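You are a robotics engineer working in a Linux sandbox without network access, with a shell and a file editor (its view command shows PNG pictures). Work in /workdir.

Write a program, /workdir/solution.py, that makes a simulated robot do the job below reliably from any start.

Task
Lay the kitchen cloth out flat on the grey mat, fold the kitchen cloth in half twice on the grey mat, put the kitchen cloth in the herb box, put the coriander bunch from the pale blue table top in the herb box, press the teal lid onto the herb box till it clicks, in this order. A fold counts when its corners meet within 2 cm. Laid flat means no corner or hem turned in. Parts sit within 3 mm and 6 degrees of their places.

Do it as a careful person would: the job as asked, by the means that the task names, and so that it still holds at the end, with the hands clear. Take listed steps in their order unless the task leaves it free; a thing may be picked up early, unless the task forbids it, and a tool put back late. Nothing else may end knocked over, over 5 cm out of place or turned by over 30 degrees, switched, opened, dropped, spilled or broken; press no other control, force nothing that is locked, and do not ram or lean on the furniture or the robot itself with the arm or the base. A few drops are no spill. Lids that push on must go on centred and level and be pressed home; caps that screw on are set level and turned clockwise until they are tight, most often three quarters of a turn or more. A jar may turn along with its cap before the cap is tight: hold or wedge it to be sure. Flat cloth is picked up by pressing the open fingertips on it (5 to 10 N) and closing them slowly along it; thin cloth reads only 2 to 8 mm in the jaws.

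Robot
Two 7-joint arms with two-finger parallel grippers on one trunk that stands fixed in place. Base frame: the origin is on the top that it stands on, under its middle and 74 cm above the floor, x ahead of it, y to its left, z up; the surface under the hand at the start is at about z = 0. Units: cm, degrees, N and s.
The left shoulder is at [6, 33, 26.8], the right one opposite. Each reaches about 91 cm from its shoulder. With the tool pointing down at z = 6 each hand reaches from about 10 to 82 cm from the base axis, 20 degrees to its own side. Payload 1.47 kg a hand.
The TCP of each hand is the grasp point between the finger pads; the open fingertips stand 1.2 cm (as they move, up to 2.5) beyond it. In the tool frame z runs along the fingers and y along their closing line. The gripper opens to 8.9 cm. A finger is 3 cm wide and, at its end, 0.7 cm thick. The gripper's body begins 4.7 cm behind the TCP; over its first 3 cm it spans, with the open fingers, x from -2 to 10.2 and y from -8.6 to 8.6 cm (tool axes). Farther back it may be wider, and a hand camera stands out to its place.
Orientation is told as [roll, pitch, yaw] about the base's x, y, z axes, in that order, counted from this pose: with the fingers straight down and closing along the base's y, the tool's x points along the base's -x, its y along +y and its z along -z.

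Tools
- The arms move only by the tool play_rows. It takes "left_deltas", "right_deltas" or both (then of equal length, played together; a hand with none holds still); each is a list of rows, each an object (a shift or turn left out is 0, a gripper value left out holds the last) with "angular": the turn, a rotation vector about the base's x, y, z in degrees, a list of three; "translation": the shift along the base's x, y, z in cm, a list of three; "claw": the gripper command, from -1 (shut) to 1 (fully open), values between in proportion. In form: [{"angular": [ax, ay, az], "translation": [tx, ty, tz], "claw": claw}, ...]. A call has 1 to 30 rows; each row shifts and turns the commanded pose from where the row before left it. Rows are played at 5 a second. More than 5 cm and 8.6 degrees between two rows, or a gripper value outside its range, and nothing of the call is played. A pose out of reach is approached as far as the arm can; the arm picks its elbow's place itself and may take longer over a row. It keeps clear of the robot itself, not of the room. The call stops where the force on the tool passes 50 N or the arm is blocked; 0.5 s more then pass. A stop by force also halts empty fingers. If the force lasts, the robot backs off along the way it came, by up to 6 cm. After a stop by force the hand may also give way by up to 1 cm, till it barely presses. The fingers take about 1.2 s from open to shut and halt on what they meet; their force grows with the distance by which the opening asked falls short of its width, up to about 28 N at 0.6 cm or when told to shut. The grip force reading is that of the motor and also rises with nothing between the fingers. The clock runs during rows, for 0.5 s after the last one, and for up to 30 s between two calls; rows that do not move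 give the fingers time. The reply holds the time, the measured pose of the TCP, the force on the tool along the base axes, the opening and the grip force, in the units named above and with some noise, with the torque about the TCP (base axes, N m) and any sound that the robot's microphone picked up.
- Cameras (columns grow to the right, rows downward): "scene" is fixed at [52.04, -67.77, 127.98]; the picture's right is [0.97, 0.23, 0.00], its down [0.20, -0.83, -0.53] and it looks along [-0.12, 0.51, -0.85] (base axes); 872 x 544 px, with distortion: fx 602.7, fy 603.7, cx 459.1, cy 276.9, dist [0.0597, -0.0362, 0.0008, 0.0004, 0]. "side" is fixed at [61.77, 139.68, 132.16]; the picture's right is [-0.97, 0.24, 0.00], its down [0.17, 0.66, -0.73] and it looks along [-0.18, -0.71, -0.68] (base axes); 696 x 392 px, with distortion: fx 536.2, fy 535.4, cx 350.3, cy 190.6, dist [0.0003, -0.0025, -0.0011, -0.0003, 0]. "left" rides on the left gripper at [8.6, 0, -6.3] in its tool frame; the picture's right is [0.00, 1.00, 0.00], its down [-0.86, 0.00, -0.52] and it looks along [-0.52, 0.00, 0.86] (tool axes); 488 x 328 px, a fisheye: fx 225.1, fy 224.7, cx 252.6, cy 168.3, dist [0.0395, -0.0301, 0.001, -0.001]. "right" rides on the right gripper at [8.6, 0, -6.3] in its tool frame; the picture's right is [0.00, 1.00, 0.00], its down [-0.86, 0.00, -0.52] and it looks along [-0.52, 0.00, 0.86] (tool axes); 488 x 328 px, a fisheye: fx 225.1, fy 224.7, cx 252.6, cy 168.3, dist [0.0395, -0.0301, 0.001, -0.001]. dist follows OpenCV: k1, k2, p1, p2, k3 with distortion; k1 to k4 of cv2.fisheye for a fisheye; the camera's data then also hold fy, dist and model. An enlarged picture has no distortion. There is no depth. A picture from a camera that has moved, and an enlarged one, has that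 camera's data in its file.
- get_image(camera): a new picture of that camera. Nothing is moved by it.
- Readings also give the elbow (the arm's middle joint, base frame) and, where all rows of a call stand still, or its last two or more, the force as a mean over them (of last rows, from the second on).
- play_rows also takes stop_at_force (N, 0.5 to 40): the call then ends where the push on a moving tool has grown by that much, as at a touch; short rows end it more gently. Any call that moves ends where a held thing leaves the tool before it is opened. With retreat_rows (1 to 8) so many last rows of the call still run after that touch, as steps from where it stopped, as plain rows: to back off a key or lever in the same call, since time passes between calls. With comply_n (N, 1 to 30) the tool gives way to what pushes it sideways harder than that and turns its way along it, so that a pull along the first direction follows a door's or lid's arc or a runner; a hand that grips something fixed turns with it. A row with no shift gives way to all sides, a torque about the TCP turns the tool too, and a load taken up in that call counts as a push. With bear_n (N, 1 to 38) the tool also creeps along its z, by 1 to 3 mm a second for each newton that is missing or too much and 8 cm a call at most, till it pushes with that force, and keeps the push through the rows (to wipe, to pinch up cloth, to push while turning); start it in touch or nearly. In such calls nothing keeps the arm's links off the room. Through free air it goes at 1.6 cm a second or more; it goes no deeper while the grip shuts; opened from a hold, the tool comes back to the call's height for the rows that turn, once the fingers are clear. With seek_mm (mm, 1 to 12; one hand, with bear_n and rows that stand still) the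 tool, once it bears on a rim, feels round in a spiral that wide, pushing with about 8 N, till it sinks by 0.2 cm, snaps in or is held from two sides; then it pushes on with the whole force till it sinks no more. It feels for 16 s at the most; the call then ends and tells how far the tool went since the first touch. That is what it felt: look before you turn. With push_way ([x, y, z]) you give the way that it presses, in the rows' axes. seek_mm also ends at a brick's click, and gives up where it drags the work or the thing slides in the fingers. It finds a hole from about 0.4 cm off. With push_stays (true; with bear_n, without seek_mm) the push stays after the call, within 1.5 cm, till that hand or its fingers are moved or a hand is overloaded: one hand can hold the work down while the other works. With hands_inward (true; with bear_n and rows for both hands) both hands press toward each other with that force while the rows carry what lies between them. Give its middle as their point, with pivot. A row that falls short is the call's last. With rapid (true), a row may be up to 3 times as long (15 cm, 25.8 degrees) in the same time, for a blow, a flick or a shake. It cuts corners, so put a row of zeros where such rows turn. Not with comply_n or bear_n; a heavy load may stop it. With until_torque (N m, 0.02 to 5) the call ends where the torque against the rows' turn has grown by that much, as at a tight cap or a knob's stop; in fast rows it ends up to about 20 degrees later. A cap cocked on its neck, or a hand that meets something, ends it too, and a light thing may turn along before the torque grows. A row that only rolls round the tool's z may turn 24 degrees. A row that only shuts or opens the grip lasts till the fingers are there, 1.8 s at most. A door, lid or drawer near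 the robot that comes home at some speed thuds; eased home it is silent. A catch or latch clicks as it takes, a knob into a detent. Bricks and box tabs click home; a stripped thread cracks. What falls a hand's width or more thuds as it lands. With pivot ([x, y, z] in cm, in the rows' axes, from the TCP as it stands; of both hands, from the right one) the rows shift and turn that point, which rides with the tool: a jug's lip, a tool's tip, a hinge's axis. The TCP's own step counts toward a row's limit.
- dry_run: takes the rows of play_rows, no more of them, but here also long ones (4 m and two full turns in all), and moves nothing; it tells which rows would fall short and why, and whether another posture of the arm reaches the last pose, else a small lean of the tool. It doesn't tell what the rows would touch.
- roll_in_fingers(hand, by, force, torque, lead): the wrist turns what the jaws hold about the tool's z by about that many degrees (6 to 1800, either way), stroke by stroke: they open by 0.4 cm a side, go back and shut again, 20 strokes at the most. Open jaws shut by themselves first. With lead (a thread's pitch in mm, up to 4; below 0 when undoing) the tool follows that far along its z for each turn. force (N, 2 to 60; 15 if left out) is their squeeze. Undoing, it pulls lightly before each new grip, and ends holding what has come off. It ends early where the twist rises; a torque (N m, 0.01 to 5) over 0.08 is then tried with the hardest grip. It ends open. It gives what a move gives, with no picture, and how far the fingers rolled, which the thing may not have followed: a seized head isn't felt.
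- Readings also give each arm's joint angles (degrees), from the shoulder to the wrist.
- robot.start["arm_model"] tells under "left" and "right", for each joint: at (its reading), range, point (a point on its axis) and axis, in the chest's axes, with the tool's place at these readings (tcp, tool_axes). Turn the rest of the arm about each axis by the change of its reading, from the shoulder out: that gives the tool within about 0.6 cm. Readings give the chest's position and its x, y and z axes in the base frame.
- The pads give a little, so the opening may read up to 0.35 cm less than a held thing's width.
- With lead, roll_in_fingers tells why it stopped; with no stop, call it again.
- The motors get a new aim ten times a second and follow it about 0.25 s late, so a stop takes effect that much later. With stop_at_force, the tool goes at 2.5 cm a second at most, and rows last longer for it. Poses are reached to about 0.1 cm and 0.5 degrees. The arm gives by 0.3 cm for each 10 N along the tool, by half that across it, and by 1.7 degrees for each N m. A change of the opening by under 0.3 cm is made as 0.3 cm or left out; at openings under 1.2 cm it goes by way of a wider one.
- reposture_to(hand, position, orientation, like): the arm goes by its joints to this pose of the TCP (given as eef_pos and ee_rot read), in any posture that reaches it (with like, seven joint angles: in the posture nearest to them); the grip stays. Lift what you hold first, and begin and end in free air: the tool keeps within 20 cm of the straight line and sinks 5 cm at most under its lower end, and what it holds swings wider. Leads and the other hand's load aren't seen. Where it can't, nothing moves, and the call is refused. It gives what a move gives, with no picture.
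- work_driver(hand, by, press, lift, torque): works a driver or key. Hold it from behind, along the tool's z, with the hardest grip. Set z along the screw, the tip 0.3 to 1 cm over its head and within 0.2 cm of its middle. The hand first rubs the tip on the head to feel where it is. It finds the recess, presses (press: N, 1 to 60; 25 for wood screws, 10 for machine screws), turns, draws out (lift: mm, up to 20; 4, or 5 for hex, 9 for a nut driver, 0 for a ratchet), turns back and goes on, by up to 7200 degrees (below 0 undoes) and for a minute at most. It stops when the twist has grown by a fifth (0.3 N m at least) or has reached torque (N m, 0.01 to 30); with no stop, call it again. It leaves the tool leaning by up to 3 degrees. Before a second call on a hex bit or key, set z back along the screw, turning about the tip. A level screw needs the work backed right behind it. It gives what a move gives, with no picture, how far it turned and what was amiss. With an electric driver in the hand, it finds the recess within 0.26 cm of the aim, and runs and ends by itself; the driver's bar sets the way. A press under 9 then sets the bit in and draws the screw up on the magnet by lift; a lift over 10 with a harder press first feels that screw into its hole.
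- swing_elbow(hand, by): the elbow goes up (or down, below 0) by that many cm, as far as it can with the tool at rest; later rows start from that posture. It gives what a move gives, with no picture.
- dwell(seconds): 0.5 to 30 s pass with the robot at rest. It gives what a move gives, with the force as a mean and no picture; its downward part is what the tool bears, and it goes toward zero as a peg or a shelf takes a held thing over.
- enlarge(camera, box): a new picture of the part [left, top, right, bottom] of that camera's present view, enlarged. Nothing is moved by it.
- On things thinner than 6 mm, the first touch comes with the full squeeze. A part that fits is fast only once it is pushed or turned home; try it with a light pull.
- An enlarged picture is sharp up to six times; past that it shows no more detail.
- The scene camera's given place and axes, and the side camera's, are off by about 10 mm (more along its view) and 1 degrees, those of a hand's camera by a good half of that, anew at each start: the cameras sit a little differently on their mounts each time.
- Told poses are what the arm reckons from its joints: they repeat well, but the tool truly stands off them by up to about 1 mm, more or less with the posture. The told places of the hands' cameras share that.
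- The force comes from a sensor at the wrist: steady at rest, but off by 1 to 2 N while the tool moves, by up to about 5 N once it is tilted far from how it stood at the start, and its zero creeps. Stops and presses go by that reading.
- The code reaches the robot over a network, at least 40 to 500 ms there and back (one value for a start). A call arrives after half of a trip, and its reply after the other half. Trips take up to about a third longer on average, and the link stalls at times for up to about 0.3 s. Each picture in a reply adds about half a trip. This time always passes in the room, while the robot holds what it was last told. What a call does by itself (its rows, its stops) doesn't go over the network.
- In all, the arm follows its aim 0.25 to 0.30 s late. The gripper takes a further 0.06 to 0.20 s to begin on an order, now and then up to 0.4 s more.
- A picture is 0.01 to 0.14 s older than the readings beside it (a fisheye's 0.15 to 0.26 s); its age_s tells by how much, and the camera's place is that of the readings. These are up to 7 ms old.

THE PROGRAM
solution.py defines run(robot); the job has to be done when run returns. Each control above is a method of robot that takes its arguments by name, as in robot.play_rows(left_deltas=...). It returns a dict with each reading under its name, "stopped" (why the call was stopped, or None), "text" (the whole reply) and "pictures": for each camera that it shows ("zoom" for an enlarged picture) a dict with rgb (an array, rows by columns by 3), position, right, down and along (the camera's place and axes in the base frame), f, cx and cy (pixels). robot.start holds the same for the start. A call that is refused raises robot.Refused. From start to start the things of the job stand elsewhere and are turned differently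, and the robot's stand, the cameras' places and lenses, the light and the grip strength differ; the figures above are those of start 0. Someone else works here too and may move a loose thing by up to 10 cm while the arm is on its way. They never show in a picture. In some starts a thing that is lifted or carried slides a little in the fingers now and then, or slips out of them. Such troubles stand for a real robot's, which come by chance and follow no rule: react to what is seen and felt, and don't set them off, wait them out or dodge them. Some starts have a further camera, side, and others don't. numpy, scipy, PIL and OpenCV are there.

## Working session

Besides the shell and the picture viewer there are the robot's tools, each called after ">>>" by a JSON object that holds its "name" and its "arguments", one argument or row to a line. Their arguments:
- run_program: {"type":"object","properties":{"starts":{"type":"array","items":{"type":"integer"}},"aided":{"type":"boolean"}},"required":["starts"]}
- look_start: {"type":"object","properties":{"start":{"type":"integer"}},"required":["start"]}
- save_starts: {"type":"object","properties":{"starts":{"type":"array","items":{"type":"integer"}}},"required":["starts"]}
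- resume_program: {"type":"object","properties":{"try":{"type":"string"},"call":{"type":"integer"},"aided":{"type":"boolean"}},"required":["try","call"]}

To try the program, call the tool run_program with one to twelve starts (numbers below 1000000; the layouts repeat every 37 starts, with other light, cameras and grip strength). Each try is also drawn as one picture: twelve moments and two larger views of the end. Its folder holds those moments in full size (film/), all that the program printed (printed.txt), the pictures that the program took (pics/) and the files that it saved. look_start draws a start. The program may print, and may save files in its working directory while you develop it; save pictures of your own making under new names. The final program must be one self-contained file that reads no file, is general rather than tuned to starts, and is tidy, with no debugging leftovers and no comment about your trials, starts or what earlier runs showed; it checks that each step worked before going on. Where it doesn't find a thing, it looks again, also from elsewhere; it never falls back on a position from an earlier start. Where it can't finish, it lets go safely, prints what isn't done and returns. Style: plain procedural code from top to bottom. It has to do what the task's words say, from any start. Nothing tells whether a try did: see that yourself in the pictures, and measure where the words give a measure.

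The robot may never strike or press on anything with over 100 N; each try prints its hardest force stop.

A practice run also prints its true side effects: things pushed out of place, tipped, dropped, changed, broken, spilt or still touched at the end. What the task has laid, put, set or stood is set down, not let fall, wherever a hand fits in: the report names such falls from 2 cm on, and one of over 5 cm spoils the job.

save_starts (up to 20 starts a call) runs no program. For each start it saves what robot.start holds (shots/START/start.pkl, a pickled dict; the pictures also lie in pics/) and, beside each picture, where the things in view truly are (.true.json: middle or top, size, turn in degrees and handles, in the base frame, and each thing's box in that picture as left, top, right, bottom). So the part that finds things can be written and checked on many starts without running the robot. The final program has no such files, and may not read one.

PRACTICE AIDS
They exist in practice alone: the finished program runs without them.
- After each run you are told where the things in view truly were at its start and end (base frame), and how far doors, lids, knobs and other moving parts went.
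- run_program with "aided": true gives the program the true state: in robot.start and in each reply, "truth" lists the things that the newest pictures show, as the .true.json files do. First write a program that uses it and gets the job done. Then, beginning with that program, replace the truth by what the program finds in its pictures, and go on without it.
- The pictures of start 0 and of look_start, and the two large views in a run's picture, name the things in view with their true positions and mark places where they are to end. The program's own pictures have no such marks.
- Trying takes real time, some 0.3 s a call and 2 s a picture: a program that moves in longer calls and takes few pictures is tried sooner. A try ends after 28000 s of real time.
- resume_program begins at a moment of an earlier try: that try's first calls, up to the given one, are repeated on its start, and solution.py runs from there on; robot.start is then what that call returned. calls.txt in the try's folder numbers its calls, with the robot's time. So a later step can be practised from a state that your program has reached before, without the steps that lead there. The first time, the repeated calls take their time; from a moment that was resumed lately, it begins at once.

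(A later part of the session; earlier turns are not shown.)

>>> {"name": "run_program", "arguments": {
  "starts": [72,73,74,75,76,77,78,79,80,81,82,83],
  "aided": true
}}

```text
start 72: the program ran to its end; ended at 490 s after 230 calls; force stops 0; side effects: hb cloth is still touched; picture: runs/182_start72/film.png
truly, at the start (base frame, cm): kitchen cloth middle [27.1, 52.5, 1.9], its own corners [[22.3, 45.5, 0.1], [31.7, 43.4, 0.1], [34.3, 60.7, 0.4], [19.4, 56.5, 0.1]], 27% lying open; grey mat top [36.4, 18.0, 0.3], turned -90.0 degrees; herb box top [42.1, -14.0, 0.4], turned 175.0 degrees; coriander bunch middle [19.7, -19.5, 1.7], turned -130.0 degrees; herb box middle [42.1, -14.0, 3.5], turned 175.0 degrees; herb box lid middle [56.8, 58.8, 1.8], turned -153.0 degrees; rack post middle [40.4, -35.0, 10.1], turned -90.0 degrees; rack post middle [34.4, -35.0, 10.1], turned -90.0 degrees
truly, at the end (base frame, cm): kitchen cloth middle [40.8, 17.8, 0.5], its own corners [[28.0, 33.1, 0.5], [53.0, 34.3, 0.9], [53.8, 1.8, 0.7], [29.0, 1.2, 0.4]], 98% lying open; grey mat top [36.4, 18.0, 0.3], turned -90.0 degrees; herb box top [42.1, -14.0, 0.4], turned 175.0 degrees; coriander bunch middle [19.7, -19.5, 1.7], turned -130.0 degrees; herb box middle [42.1, -14.0, 3.5], turned 175.0 degrees; herb box lid middle [56.8, 58.8, 1.8], turned -153.0 degrees; rack post middle [40.4, -35.0, 10.1], turned -90.0 degrees; rack post middle [34.4, -35.0, 10.1], turned -90.0 degrees; post holder middle [31.4, -35.0, 1.8], turned -90.0 degrees; rack post middle [28.4, -35.0, 10.1], turned -90.0 degrees; rack post middle [22.4, -35.0, 10.1], turned -90.0 degrees
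[0.27] r32/0.16 l36/0.19 apexl u0.86 y8 layl-1 c0.6 [0.47] r39/0.19 l36/0.19 apexl u0.97 y4 layl-1 c0.5 [0.38] r37/0.26 l36/0.26 apexl u0.96 y3 layl-1 c0.6 [0.81] laylr+1 c0.0 [0.97] pull0 40.5/41.6 g0.4 [0.98] FLAT@227 [40.6, 40.9] CAP t 489.9 calls 230

start 73: the program ran to its end; ended at 447 s after 230 calls; force stops 0; side effects: hb cloth is still touched; picture: runs/182_start73/film.png
truly, at the start (base frame, cm): kitchen cloth middle [30.5, 41.0, 1.9], its own corners [[29.1, 30.9, 0.1], [35.5, 35.3, 0.1], [31.1, 48.9, 0.1], [20.1, 38.4, 0.1]], 25% lying open; grey mat top [36.4, 8.0, 0.3], turned -90.0 degrees; herb box top [40.9, -26.3, 0.4], turned -90.0 degrees; coriander bunch middle [16.4, -11.3, 1.7], turned 61.0 degrees; herb box middle [40.9, -26.3, 3.5], turned -90.0 degrees; herb box lid middle [57.2, 40.6, 1.8], turned -21.0 degrees; rack post middle [40.4, -45.0, 10.1], turned -90.0 degrees; rack post middle [34.4, -45.0, 10.1], turned -90.0 degrees
truly, at the end (base frame, cm): kitchen cloth middle [42.3, 9.4, 43.4], its own corners [[39.4, 12.8, 44.7], [39.7, 10.9, 45.6], [42.1, 9.0, 28.3], [41.3, 7.3, 28.0]], 13% lying open; grey mat top [36.4, 8.0, 0.3], turned -90.0 degrees; herb box top [40.9, -26.3, 0.4], turned -90.0 degrees; coriander bunch middle [16.2, -11.3, 1.7], turned 64.0 degrees; herb box middle [40.9, -26.3, 3.5], turned -90.0 degrees; herb box lid middle [57.2, 40.6, 1.8], turned -21.0 degrees; rack post middle [40.4, -45.0, 10.1], turned -90.0 degrees; rack post middle [34.4, -45.0, 10.1], turned -90.0 degrees; rack post middle [28.4, -45.0, 10.1], turned -90.0 degrees; rack post middle [22.4, -45.0, 10.1], turned -90.0 degrees; post holder middle [31.4, -45.0, 1.8], turned -90.0 degrees
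[0.25] r30/0.00 r31/0.27 l36/0.20 apexl u0.96 y-5 l36/0.20 apexr u0.95 y-5 layr-1 c0.2 [0.87] pull1 40.5/38.1 g1.9 [0.95] FLAT@129 [40.7, 40.2] [0.51] STRIP@140 False 4.0 [33.3, 14.6] [0.51] r34/0.24 l32/0.24 r29/0.27 e10 l29/0.20 CAP t 446.7 calls 230

start 74: the program ran to its end; ended at 440 s after 209 calls; force stops 0; side effects: none; picture: runs/182_start74/film.png
truly, at the start (base frame, cm): kitchen cloth middle [22.4, 43.4, 2.2], its own corners [[18.7, 34.4, 0.1], [26.0, 35.6, 0.1], [20.3, 49.4, 0.1], [11.0, 45.9, 0.1]], 24% lying open; grey mat top [36.4, 8.0, 0.3], turned -90.0 degrees; herb box top [46.2, -27.1, 0.4], turned -82.0 degrees; coriander bunch middle [10.9, -16.0, 1.7], turned -116.0 degrees; herb box middle [46.2, -27.1, 3.5], turned -82.0 degrees; herb box lid middle [55.4, 43.7, 1.8], turned 127.0 degrees
truly, at the end (base frame, cm): kitchen cloth middle [46.7, -27.5, 1.0], its own corners [[53.0, -20.3, 1.7], [51.8, -19.3, 1.6], [51.7, -19.1, 0.7], [51.8, -20.4, 0.5]], 24% lying open; grey mat top [36.4, 8.0, 0.3], turned -90.0 degrees; herb box top [46.4, -27.3, 0.4], turned -82.0 degrees; coriander bunch middle [46.4, -27.7, 2.8], turned -81.0 degrees; herb box middle [46.4, -27.3, 3.5], turned -82.0 degrees; herb box lid middle [46.4, -27.3, 8.1], turned 99.0 degrees; rack post middle [40.4, -45.0, 10.1], turned -90.0 degrees; rack post middle [34.4, -45.0, 10.1], turned -90.0 degrees; rack post middle [28.4, -45.0, 10.1], turned -90.0 degrees; post holder middle [31.4, -45.0, 1.8], turned -90.0 degrees; rack post middle [22.4, -45.0, 10.1], turned -90.0 degrees; yellow basket middle [33.4, -59.5, 3.1], turned 0.0 degrees
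Done.
[0.24] r29/0.23 l38/0.23 apexl u0.97 y5 layl-1 c0.2 [0.9] pull0 39.1/39.9 g1.1 [0.97] FLAT@89 [41.2, 40.3] [0.51] STRIP@100 True 0.9 [33.2, 13.4] g [1.2, 1.1, -1.2, -1.2] 2.6 g [3.5, 3.3, -3.1, -3.1] 4.2 ridge 0.39 [0.26] Q@118 True spread 2.3 2.1 [17.2, 12.9] [17.5, 13.4] 225 ridge 0.85 rim 76 BOX@138 True spread 2.3 1.7 3.7 carry z2.9 carry z3.2 IN takel z4.4 taker z10.5 press True CLOSED TROUBLE(None) t 440.1 calls 209

start 75: the program ran to its end; ended at 502 s after 230 calls; force stops 0; side effects: hb cloth is still touched; picture: runs/182_start75/film.png
truly, at the start (base frame, cm): kitchen cloth middle [21.1, 43.7, 1.9], its own corners [[19.0, 33.5, 0.1], [29.5, 37.1, 1.5], [22.2, 51.3, 1.1], [11.5, 42.3, 0.1]], 25% lying open; grey mat top [36.4, 8.0, 0.3], turned -90.0 degrees; herb box top [51.4, -23.4, 0.4], turned -171.0 degrees; coriander bunch middle [26.7, -31.9, 1.7], turned 135.0 degrees; herb box middle [51.4, -23.4, 3.5], turned -171.0 degrees; herb box lid middle [54.2, 41.0, 1.8], turned 87.0 degrees; rack post middle [40.4, -45.0, 10.1], turned -90.0 degrees; rack post middle [34.4, -45.0, 10.1], turned -90.0 degrees
truly, at the end (base frame, cm): kitchen cloth middle [37.0, 8.5, 0.8], its own corners [[49.2, 24.9, 0.4], [24.6, 22.1, 0.4], [28.3, -8.4, 1.5], [47.6, -7.3, 0.4]], 82% lying open; grey mat top [36.4, 8.0, 0.3], turned -90.0 degrees; herb box top [51.4, -23.4, 0.4], turned -171.0 degrees; coriander bunch middle [26.7, -31.9, 1.7], turned 135.0 degrees; herb box middle [51.4, -23.4, 3.5], turned -171.0 degrees; herb box lid middle [54.2, 41.0, 1.8], turned 87.0 degrees; post holder middle [31.4, -45.0, 1.8], turned -90.0 degrees; rack post middle [28.4, -45.0, 10.1], turned -90.0 degrees; rack post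 middle [22.4, -45.0, 10.1], turned -90.0 degrees; rack post middle [34.4, -45.0, 10.1], turned -90.0 degrees; rack post middle [40.4, -45.0, 10.1], turned -90.0 degrees
[0.25] r30/0.15 l35/0.24 apexl u0.97 y6 layl-1 c0.2 [0.8] laylr+1 c0.0 [0.99] pull0 40.5/41.6 g0.5 [1.0] FLAT@104 [41.2, 41.6] [0.51] STRIP@115 True 0.5 [32.9, 13.3] g [1.7, 1.6, -1.3, -1.3] 3.6 g [3.8, 3.7, -3.6, -3.6] 4.1 ridge 0.36 [0.28] Q@133 False spread 1.6 1.6 [16.9, 13.5] [17.2, 14.2] 229 [0.28] r25/0.33 l20/0.24 r23/0.24 l33/0.15 apexl u0.88 y8 layl-1 c0.2 CAP t 502.2 calls 230

start 76: the program ran to its end; ended at 457 s after 230 calls; force stops 0; side effects: none; picture: runs/182_start76/film.png
truly, at the start (base frame, cm): kitchen cloth middle [22.8, 50.1, 2.0], its own corners [[19.9, 41.9, 0.1], [29.1, 44.3, 0.1], [22.7, 57.7, 2.6], [11.8, 46.4, 0.1]], 27% lying open; grey mat top [36.4, 18.0, 0.3], turned -90.0 degrees; herb box top [40.3, -17.1, 0.4], turned -103.0 degrees; coriander bunch middle [16.9, -13.6, 1.7], turned 44.0 degrees; herb box middle [40.3, -17.1, 3.5], turned -103.0 degrees; herb box lid middle [54.2, 47.3, 1.8], turned 146.0 degrees
truly, at the end (base frame, cm): kitchen cloth middle [40.5, -16.9, 0.9], its own corners [[48.2, -11.1, 0.9], [48.1, -12.7, 1.6], [48.7, -11.9, 0.5], [48.6, -11.4, 0.6]], 23% lying open; grey mat top [36.4, 18.0, 0.3], turned -90.0 degrees; herb box top [40.3, -17.2, 0.4], turned -103.0 degrees; coriander bunch middle [40.4, -17.2, 2.8], turned 75.0 degrees; herb box middle [40.3, -17.2, 3.5], turned -103.0 degrees; herb box lid middle [54.3, 47.3, 1.8], turned 146.0 degrees; rack post middle [34.4, -35.0, 10.1], turned -90.0 degrees; rack post middle [40.4, -35.0, 10.1], turned -90.0 degrees; rack post middle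 [28.4, -35.0, 10.1], turned -90.0 degrees; yellow basket middle [33.4, -49.5, 3.1], turned 0.0 degrees; rack post middle [22.4, -35.0, 10.1], turned -90.0 degrees; post cap middle [42.1, -63.0, 0.9], turned -90.0 degrees; post cap middle [47.7, -63.0, 0.9], turned -90.0 degrees; post holder middle [31.4, -35.0, 1.8], turned -90.0 degrees; green basket middle [27.4, -75.0, 3.1], turned -90.0 degrees
[0.27] notip r31/0.19 l35/0.24 apexl u0.97 y-1 l36/0.29 apexr u0.96 y-3 layr-1 c0.5 [0.87] pull1 38.5/39.2 g1.2 [0.94] pull0 39.3/41.4 g0.4 [0.95] pull1 41.0/40.0 g0.4 [0.99] FLAT@133 [40.3, 40.8] [0.51] STRIP@144 True 2.1 [33.1, 13.4] g [1.1, 1.2, -1.4, -1.3] 2.9 g [3.2, 3.3, -3.6, -3.3] 4.0 ridge 0.32 [0.27] Q@163 True spread 2.0 1.9 [17.1, 13.1] [17.6, 13.6] 227 ridge 0.77 rim 59 BOX@183 True spread 1.8 1.7 3.8 carry z2.8 carry z3.3 IN lid [0.5, 0.1] z 1.8 tilt 0 [1.0, -0.7] takel CAP t 456.9 calls 230

start 77: the program ran to its end; ended at 450 s after 230 calls; force stops 0; side effects: hb cloth is still touched; picture: runs/182_start77/film.png
truly, at the start (base frame, cm): kitchen cloth middle [32.7, 44.7, 2.1], its own corners [[30.0, 35.9, 0.7], [38.6, 39.2, 0.1], [35.3, 54.7, 0.4], [21.9, 41.5, 0.1]], 27% lying open; grey mat top [36.4, 8.0, 0.3], turned -90.0 degrees; herb box top [46.5, -26.5, 0.4], turned -89.0 degrees; coriander bunch middle [18.8, -23.2, 1.7], turned 83.0 degrees; herb box middle [46.5, -26.5, 3.5], turned -89.0 degrees; herb box lid middle [56.0, 41.4, 1.8], turned -89.0 degrees; rack post middle [40.4, -45.0, 10.1], turned -90.0 degrees; rack post middle [34.4, -45.0, 10.1], turned -90.0 degrees; rack post middle [28.4, -45.0, 10.1], turned -90.0 degrees
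truly, at the end (base frame, cm): kitchen cloth middle [28.5, 12.7, 33.4], its own corners [[30.8, 6.2, 42.3], [26.2, 11.4, 39.2], [24.2, 15.3, 17.1], [28.2, 10.4, 16.2]], 13% lying open; grey mat top [36.4, 8.0, 0.3], turned -90.0 degrees; herb box top [46.5, -26.5, 0.4], turned -89.0 degrees; coriander bunch middle [18.8, -23.2, 1.7], turned 83.0 degrees; herb box middle [46.5, -26.5, 3.5], turned -89.0 degrees; herb box lid middle [56.0, 41.4, 1.8], turned -89.0 degrees; rack post middle [40.4, -45.0, 10.1], turned -90.0 degrees; rack post middle [34.4, -45.0, 10.1], turned -90.0 degrees; rack post middle [28.4, -45.0, 10.1], turned -90.0 degrees; rack post middle [22.4, -45.0, 10.1], turned -90.0 degrees; post holder middle [31.4, -45.0, 1.8], turned -90.0 degrees
[0.27] r29/0.27 l36/0.17 apexl none l35/0.17 r34/0.17 apexl u0.94 y-6 l35/0.17 apexr u0.94 y-6 layr-1 c0.3 [0.85] pull1 37.3/40.0 g1.3 [0.9] pull0 38.7/40.5 g0.9 [0.87] pull1 40.0/38.0 g0.3 [0.95] pull0 40.4/40.8 g0.3 [0.95] laylr+1 c0.0 [0.98] FLAT@188 [41.5, 40.5] [0.51] STRIP@199 True 0.9 [33.1, 13.1] g [0.9, 1.0, -1.3, -1.2] 3.3 g [2.8, 2.9, -3.5, -3.3] 4.2 ridge 0.37 [0.28] Q@217 False spread 3.8 3.8 [17.6, 13.7] [18.3, 14.6] 238 [0.28] CAP t 449.3 calls 230

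start 78: the program ran to its end; ended at 504 s after 230 calls; force stops 0; side effects: hb cloth is still touched; picture: runs/182_start78/film.png
truly, at the start (base frame, cm): kitchen cloth middle [23.2, 41.8, 1.7], its own corners [[16.8, 34.8, 0.1], [25.2, 31.7, 0.1], [29.5, 47.7, 0.1], [17.4, 52.8, 0.2]], 32% lying open; grey mat top [36.4, 8.0, 0.3], turned -90.0 degrees; herb box top [47.1, -27.7, 0.4], turned 24.0 degrees; coriander bunch middle [10.6, -13.5, 1.7], turned -72.0 degrees; herb box middle [47.1, -27.7, 3.5], turned 24.0 degrees; herb box lid middle [54.4, 41.9, 1.8], turned -167.0 degrees
truly, at the end (base frame, cm): kitchen cloth middle [28.0, 10.4, 39.6], its own corners [[32.4, 6.1, 32.1], [27.9, 10.9, 21.2], [27.8, 14.0, 34.4], [28.1, 13.2, 54.2]], 14% lying open; grey mat top [36.4, 8.0, 0.3], turned -90.0 degrees; herb box top [47.1, -27.7, 0.4], turned 24.0 degrees; coriander bunch middle [10.6, -13.5, 1.7], turned -72.0 degrees; herb box middle [47.1, -27.7, 3.5], turned 24.0 degrees; herb box lid middle [54.4, 41.9, 1.8], turned -167.0 degrees; rack post middle [40.4, -45.0, 10.1], turned -90.0 degrees; rack post middle [34.4, -45.0, 10.1], turned -90.0 degrees; rack post middle [28.4, -45.0, 10.1], turned -90.0 degrees; rack post middle [22.4, -45.0, 10.1], turned -90.0 degrees; post holder middle [31.4, -45.0, 1.8], turned -90.0 degrees
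[0.32] r35/0.20 l35/0.20 apexl u0.98 y7 layl-1 c0.2 [0.94] pull0 38.6/42.2 g1.1 [0.98] FLAT@90 [40.7, 40.2] [0.51] STRIP@101 True 1.4 [33.2, 13.2] g [1.3, 0.7, -1.0, -1.0] 2.2 g [3.3, 2.5, -3.0, -3.0] 4.3 ridge 0.81 [0.51] g [1.7, 0.8, -1.5, -1.4] 2.5 g [3.9, 2.8, -3.5, -3.4] 3.6 ridge 0.93 [0.51] g [1.5, 0.4, -1.4, -1.2] 2.4 g [3.7, 2.4, -3.5, -3.3] 3.8 ridge 0.93 [0.28] Q@153 False spread 15.2 15.2 [18.2, 13.8] [21.4, 15.1] 231 [0.28] r25/0.61 notip l33/0.20 apexl none l34/0.20 CAP t 503.4 calls 230

start 79: the program ran to its end; ended at 517 s after 230 calls; force stops 0; side effects: hb cloth is still touched; picture: runs/182_start79/film.png
truly, at the start (base frame, cm): kitchen cloth middle [21.6, 44.0, 1.8], its own corners [[18.4, 34.1, 0.3], [28.0, 36.6, 0.1], [23.1, 52.3, 0.2], [15.6, 43.4, 0.3]], 26% lying open; grey mat top [36.4, 8.0, 0.3], turned -90.0 degrees; herb box top [50.5, -28.6, 0.4], turned -165.0 degrees; coriander bunch middle [24.8, -31.5, 1.7], turned -65.0 degrees; herb box middle [50.5, -28.6, 3.5], turned -165.0 degrees; herb box lid middle [60.4, 42.6, 1.8], turned 97.0 degrees; rack post middle [40.4, -45.0, 10.1], turned -90.0 degrees; rack post middle [34.4, -45.0, 10.1], turned -90.0 degrees
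truly, at the end (base frame, cm): kitchen cloth middle [40.2, 6.2, 29.4], its own corners [[37.2, 2.7, 17.3], [41.7, 11.7, 10.8], [41.4, -0.7, 29.3], [39.7, 1.2, 45.3]], 17% lying open; grey mat top [36.4, 8.0, 0.3], turned -90.0 degrees; herb box top [50.5, -28.6, 0.4], turned -165.0 degrees; coriander bunch middle [24.8, -31.5, 1.7], turned -65.0 degrees; herb box middle [50.5, -28.6, 3.5], turned -165.0 degrees; herb box lid middle [60.4, 42.6, 1.8], turned 97.0 degrees
[0.26] r28/0.20 l35/0.24 apexl u0.98 y6 layl-1 c0.2 [0.85] pull1 38.0/38.6 g1.2 [0.82] laylr+1 c0.1 [0.97] pull0 40.0/41.7 g0.9 [1.0] FLAT@113 [41.6, 39.1] [0.51] STRIP@124 True 1.4 [33.2, 13.2] g [1.3, 1.2, -1.2, -1.2] 3.4 g [3.3, 3.3, -3.2, -3.2] 4.3 ridge 0.41 [0.27] Q@142 False spread 3.4 3.0 [17.3, 13.3] [17.9, 13.9] 229 [0.27] r20/1.04 l38/0.24 apexl none l39/0.28 r35/0.15 apexl u0.96 y-7 CAP t 516.5 calls 230

start 80: the program ran to its end; ended at 460 s after 230 calls; force stops 0; side effects: none; picture: runs/182_start80/film.png
truly, at the start (base frame, cm): kitchen cloth middle [22.2, 53.1, 2.0], its own corners [[15.8, 45.2, 0.4], [24.5, 43.8, 0.1], [25.4, 60.9, 0.1], [12.0, 54.1, 0.1]], 25% lying open; grey mat top [36.4, 18.0, 0.3], turned -90.0 degrees; herb box top [50.8, -15.8, 0.4], turned 44.0 degrees; coriander bunch middle [16.1, -19.7, 1.7], turned 36.0 degrees; herb box middle [50.8, -15.8, 3.5], turned 44.0 degrees; herb box lid middle [52.7, 57.0, 1.8], turned 134.0 degrees
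truly, at the end (base frame, cm): kitchen cloth middle [39.6, 18.0, 0.6], its own corners [[34.1, 1.5, 0.6], [34.0, 2.0, 1.3], [34.2, 34.2, 0.7], [33.9, 34.1, 0.4]], 51% lying open; grey mat top [36.4, 18.0, 0.3], turned -90.0 degrees; herb box top [50.8, -15.8, 0.4], turned 44.0 degrees; coriander bunch middle [16.1, -19.7, 1.7], turned 36.0 degrees; herb box middle [50.8, -15.8, 3.5], turned 44.0 degrees; herb box lid middle [52.7, 57.0, 1.8], turned 134.0 degrees; rack post middle [40.4, -35.0, 10.1], turned -90.0 degrees; rack post middle [34.4, -35.0, 10.1], turned -90.0 degrees; post holder middle [31.4, -35.0, 1.8], turned -90.0 degrees; rack post middle [28.4, -35.0, 10.1], turned -90.0 degrees
[0.25] r28/0.22 l29/0.36 r30/0.22 l32/0.25 r41/0.29 apexl u0.72 y-7 l32/0.22 r33/0.22 apexr u0.97 y-5 layr-1 c0.6 [0.79] laylr+1 c0.0 [0.86] laylr-1 c0.4 [0.96] pull0 40.0/41.7 g1.8 [0.96] pull1 41.9/40.0 g0.6 [0.97] FLAT@221 [40.9, 40.7] CAP t 459.8 calls 230

start 81: the program ran to its end; ended at 441 s after 230 calls; force stops 0; side effects: hb cloth is still touched; picture: runs/182_start81/film.png
truly, at the start (base frame, cm): kitchen cloth middle [26.0, 52.9, 2.0], its own corners [[21.8, 42.9, 0.1], [29.6, 44.0, 0.1], [29.2, 59.6, 0.3], [19.7, 53.5, 0.1]], 25% lying open; grey mat top [36.4, 18.0, 0.3], turned -90.0 degrees; herb box top [50.6, -16.9, 0.4], turned -103.0 degrees; coriander bunch middle [11.2, -21.9, 1.7], turned -9.0 degrees; herb box middle [50.6, -16.9, 3.5], turned -103.0 degrees; herb box lid middle [52.7, 49.7, 1.8], turned -168.0 degrees; rack post middle [40.4, -35.0, 10.1], turned -90.0 degrees; rack post middle [34.4, -35.0, 10.1], turned -90.0 degrees; rack post middle [28.4, -35.0, 10.1], turned -90.0 degrees
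truly, at the end (base frame, cm): kitchen cloth middle [30.9, 18.6, 2.1], its own corners [[26.9, 24.9, 0.6], [24.5, 21.2, 0.4], [37.2, 17.1, 0.4], [41.7, 20.6, 0.4]], 22% lying open; grey mat top [36.4, 18.0, 0.3], turned -90.0 degrees; herb box top [50.6, -16.9, 0.4], turned -103.0 degrees; coriander bunch middle [11.2, -21.9, 1.7], turned -9.0 degrees; herb box middle [50.6, -16.9, 3.5], turned -103.0 degrees; herb box lid middle [52.7, 49.7, 1.8], turned -168.0 degrees; rack post middle [34.4, -35.0, 10.1], turned -90.0 degrees; rack post middle [40.4, -35.0, 10.1], turned -90.0 degrees; rack post middle [28.4, -35.0, 10.1], turned -90.0 degrees; rack post middle [22.4, -35.0, 10.1], turned -90.0 degrees; post holder middle [31.4, -35.0, 1.8], turned -90.0 degrees; yellow basket middle [33.4, -49.5, 3.1], turned 0.0 degrees
[0.25] r30/0.10 notip l35/0.21 apexl u0.97 y-6 l35/0.21 apexr u0.97 y-5 layr-1 c0.5 [0.84] laylr-1 c0.8 [0.93] laylr+1 c0.0 [0.98] FLAT@145 [41.2, 39.2] [0.51] STRIP@156 True 2.8 [32.8, 13.2] g [1.0, 0.6, -0.9, -1.1] 2.5 g [3.0, 2.6, -3.0, -3.2] 4.1 ridge 0.35 [0.27] Q@174 False spread 5.3 5.3 [17.6, 13.0] [18.0, 13.3] 230 [0.27] e11 r31/0.28 l33/0.32 TROUBLE(stopped in row 6 (left hand): the held thing left the tool; ) [0.22] CAP t 441.0 calls 230

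start 82: the program ran to its end; ended at 480 s after 230 calls; force stops 0; side effects: none; picture: runs/182_start82/film.png
truly, at the start (base frame, cm): kitchen cloth middle [28.0, 45.6, 1.9], its own corners [[26.4, 40.6, 0.1], [34.1, 40.6, 0.1], [27.7, 52.4, 3.6], [17.2, 41.7, 0.1]], 26% lying open; grey mat top [36.4, 8.0, 0.3], turned -90.0 degrees; herb box top [50.4, -26.4, 0.4], turned 110.0 degrees; coriander bunch middle [25.1, -22.7, 1.7], turned -147.0 degrees; herb box middle [50.4, -26.4, 3.5], turned 110.0 degrees; herb box lid middle [53.6, 39.4, 1.8], turned 136.0 degrees
truly, at the end (base frame, cm): kitchen cloth middle [39.7, 7.9, 0.6], its own corners [[33.9, -8.0, 0.4], [34.1, -8.0, 1.1], [33.8, 23.6, 1.0], [33.5, 23.7, 0.4]], 51% lying open; grey mat top [36.4, 8.0, 0.3], turned -90.0 degrees; herb box top [50.4, -26.4, 0.4], turned 110.0 degrees; coriander bunch middle [25.1, -22.7, 1.7], turned -147.0 degrees; herb box middle [50.4, -26.4, 3.5], turned 110.0 degrees; herb box lid middle [53.6, 39.4, 1.8], turned 136.0 degrees; rack post middle [34.4, -45.0, 10.1], turned -90.0 degrees; rack post middle [40.4, -45.0, 10.1], turned -90.0 degrees; rack post middle [28.4, -45.0, 10.1], turned -90.0 degrees; rack post middle [22.4, -45.0, 10.1], turned -90.0 degrees; post holder middle [31.4, -45.0, 1.8], turned -90.0 degrees; yellow basket middle [33.4, -59.5, 3.1], turned 0.0 degrees
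[0.26] r17/0.32 l26/0.36 r24/0.36 l23/0.40 r24/0.36 TROUBLE(the cloth does not come to hang from one corner) [0.24] r24/0.22 l37/0.22 apexl u0.96 y5 layl-1 c0.2 [0.94] pull0 40.2/40.5 g0.5 [0.95] pull1 41.8/40.1 g0.5 [0.99] FLAT@202 [40.9, 41.1] [0.51] STRIP@213 True 0.8 [33.0, 13.6] g [1.0, 1.0, -1.3, -1.4] 3.0 g [3.0, 2.9, -3.5, -3.6] 3.6 ridge 1.15 [0.51] CAP t 480.2 calls 230

start 83: the program ran to its end; ended at 478 s after 230 calls; force stops 0; side effects: hb cloth is still touched; picture: runs/182_start83/film.png
truly, at the start (base frame, cm): kitchen cloth middle [25.0, 53.6, 1.9], its own corners [[19.7, 44.8, 0.2], [29.0, 45.3, 0.1], [27.0, 59.6, 0.1], [12.7, 56.3, 1.7]], 26% lying open; grey mat top [36.4, 18.0, 0.3], turned -90.0 degrees; herb box top [46.3, -16.2, 0.4], turned 164.0 degrees; coriander bunch middle [25.2, -6.4, 1.7], turned 72.0 degrees; herb box middle [46.3, -16.2, 3.5], turned 164.0 degrees; herb box lid middle [58.2, 55.1, 1.8], turned 113.0 degrees
truly, at the end (base frame, cm): kitchen cloth middle [39.7, 17.8, 0.5], its own corners [[33.9, 34.0, 0.4], [34.0, 33.3, 0.6], [33.9, 1.3, 1.2], [34.0, 2.0, 0.4]], 52% lying open; grey mat top [36.4, 18.0, 0.3], turned -90.0 degrees; herb box top [46.3, -16.2, 0.4], turned 164.0 degrees; coriander bunch middle [25.2, -6.4, 1.7], turned 72.0 degrees; herb box middle [46.3, -16.2, 3.5], turned 164.0 degrees; herb box lid middle [58.2, 55.1, 1.8], turned 113.0 degrees; rack post middle [34.4, -35.0, 10.1], turned -90.0 degrees; rack post middle [40.4, -35.0, 10.1], turned -90.0 degrees; rack post middle [28.4, -35.0, 10.1], turned -90.0 degrees; rack post middle [22.4, -35.0, 10.1], turned -90.0 degrees; post holder middle [31.4, -35.0, 1.8], turned -90.0 degrees; yellow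 basket middle [33.4, -49.5, 3.1], turned 0.0 degrees
[0.26] r26/0.20 l30/0.24 r30/0.28 l28/0.28 r30/0.20 TROUBLE(the cloth does not come to hang from one corner) [0.32] r34/0.28 l34/0.16 apexl u0.98 y6 layl-1 c0.5 [0.82] laylr+1 c0.1 [0.95] pull0 39.1/41.8 g0.7 [0.97] pull0 39.7/41.8 g0.6 [0.98] FLAT@217 [41.4, 39.9] [0.51] STRIP@228 True 1.1 [33.3, 13.3] CAP t 478.3 calls 230
```

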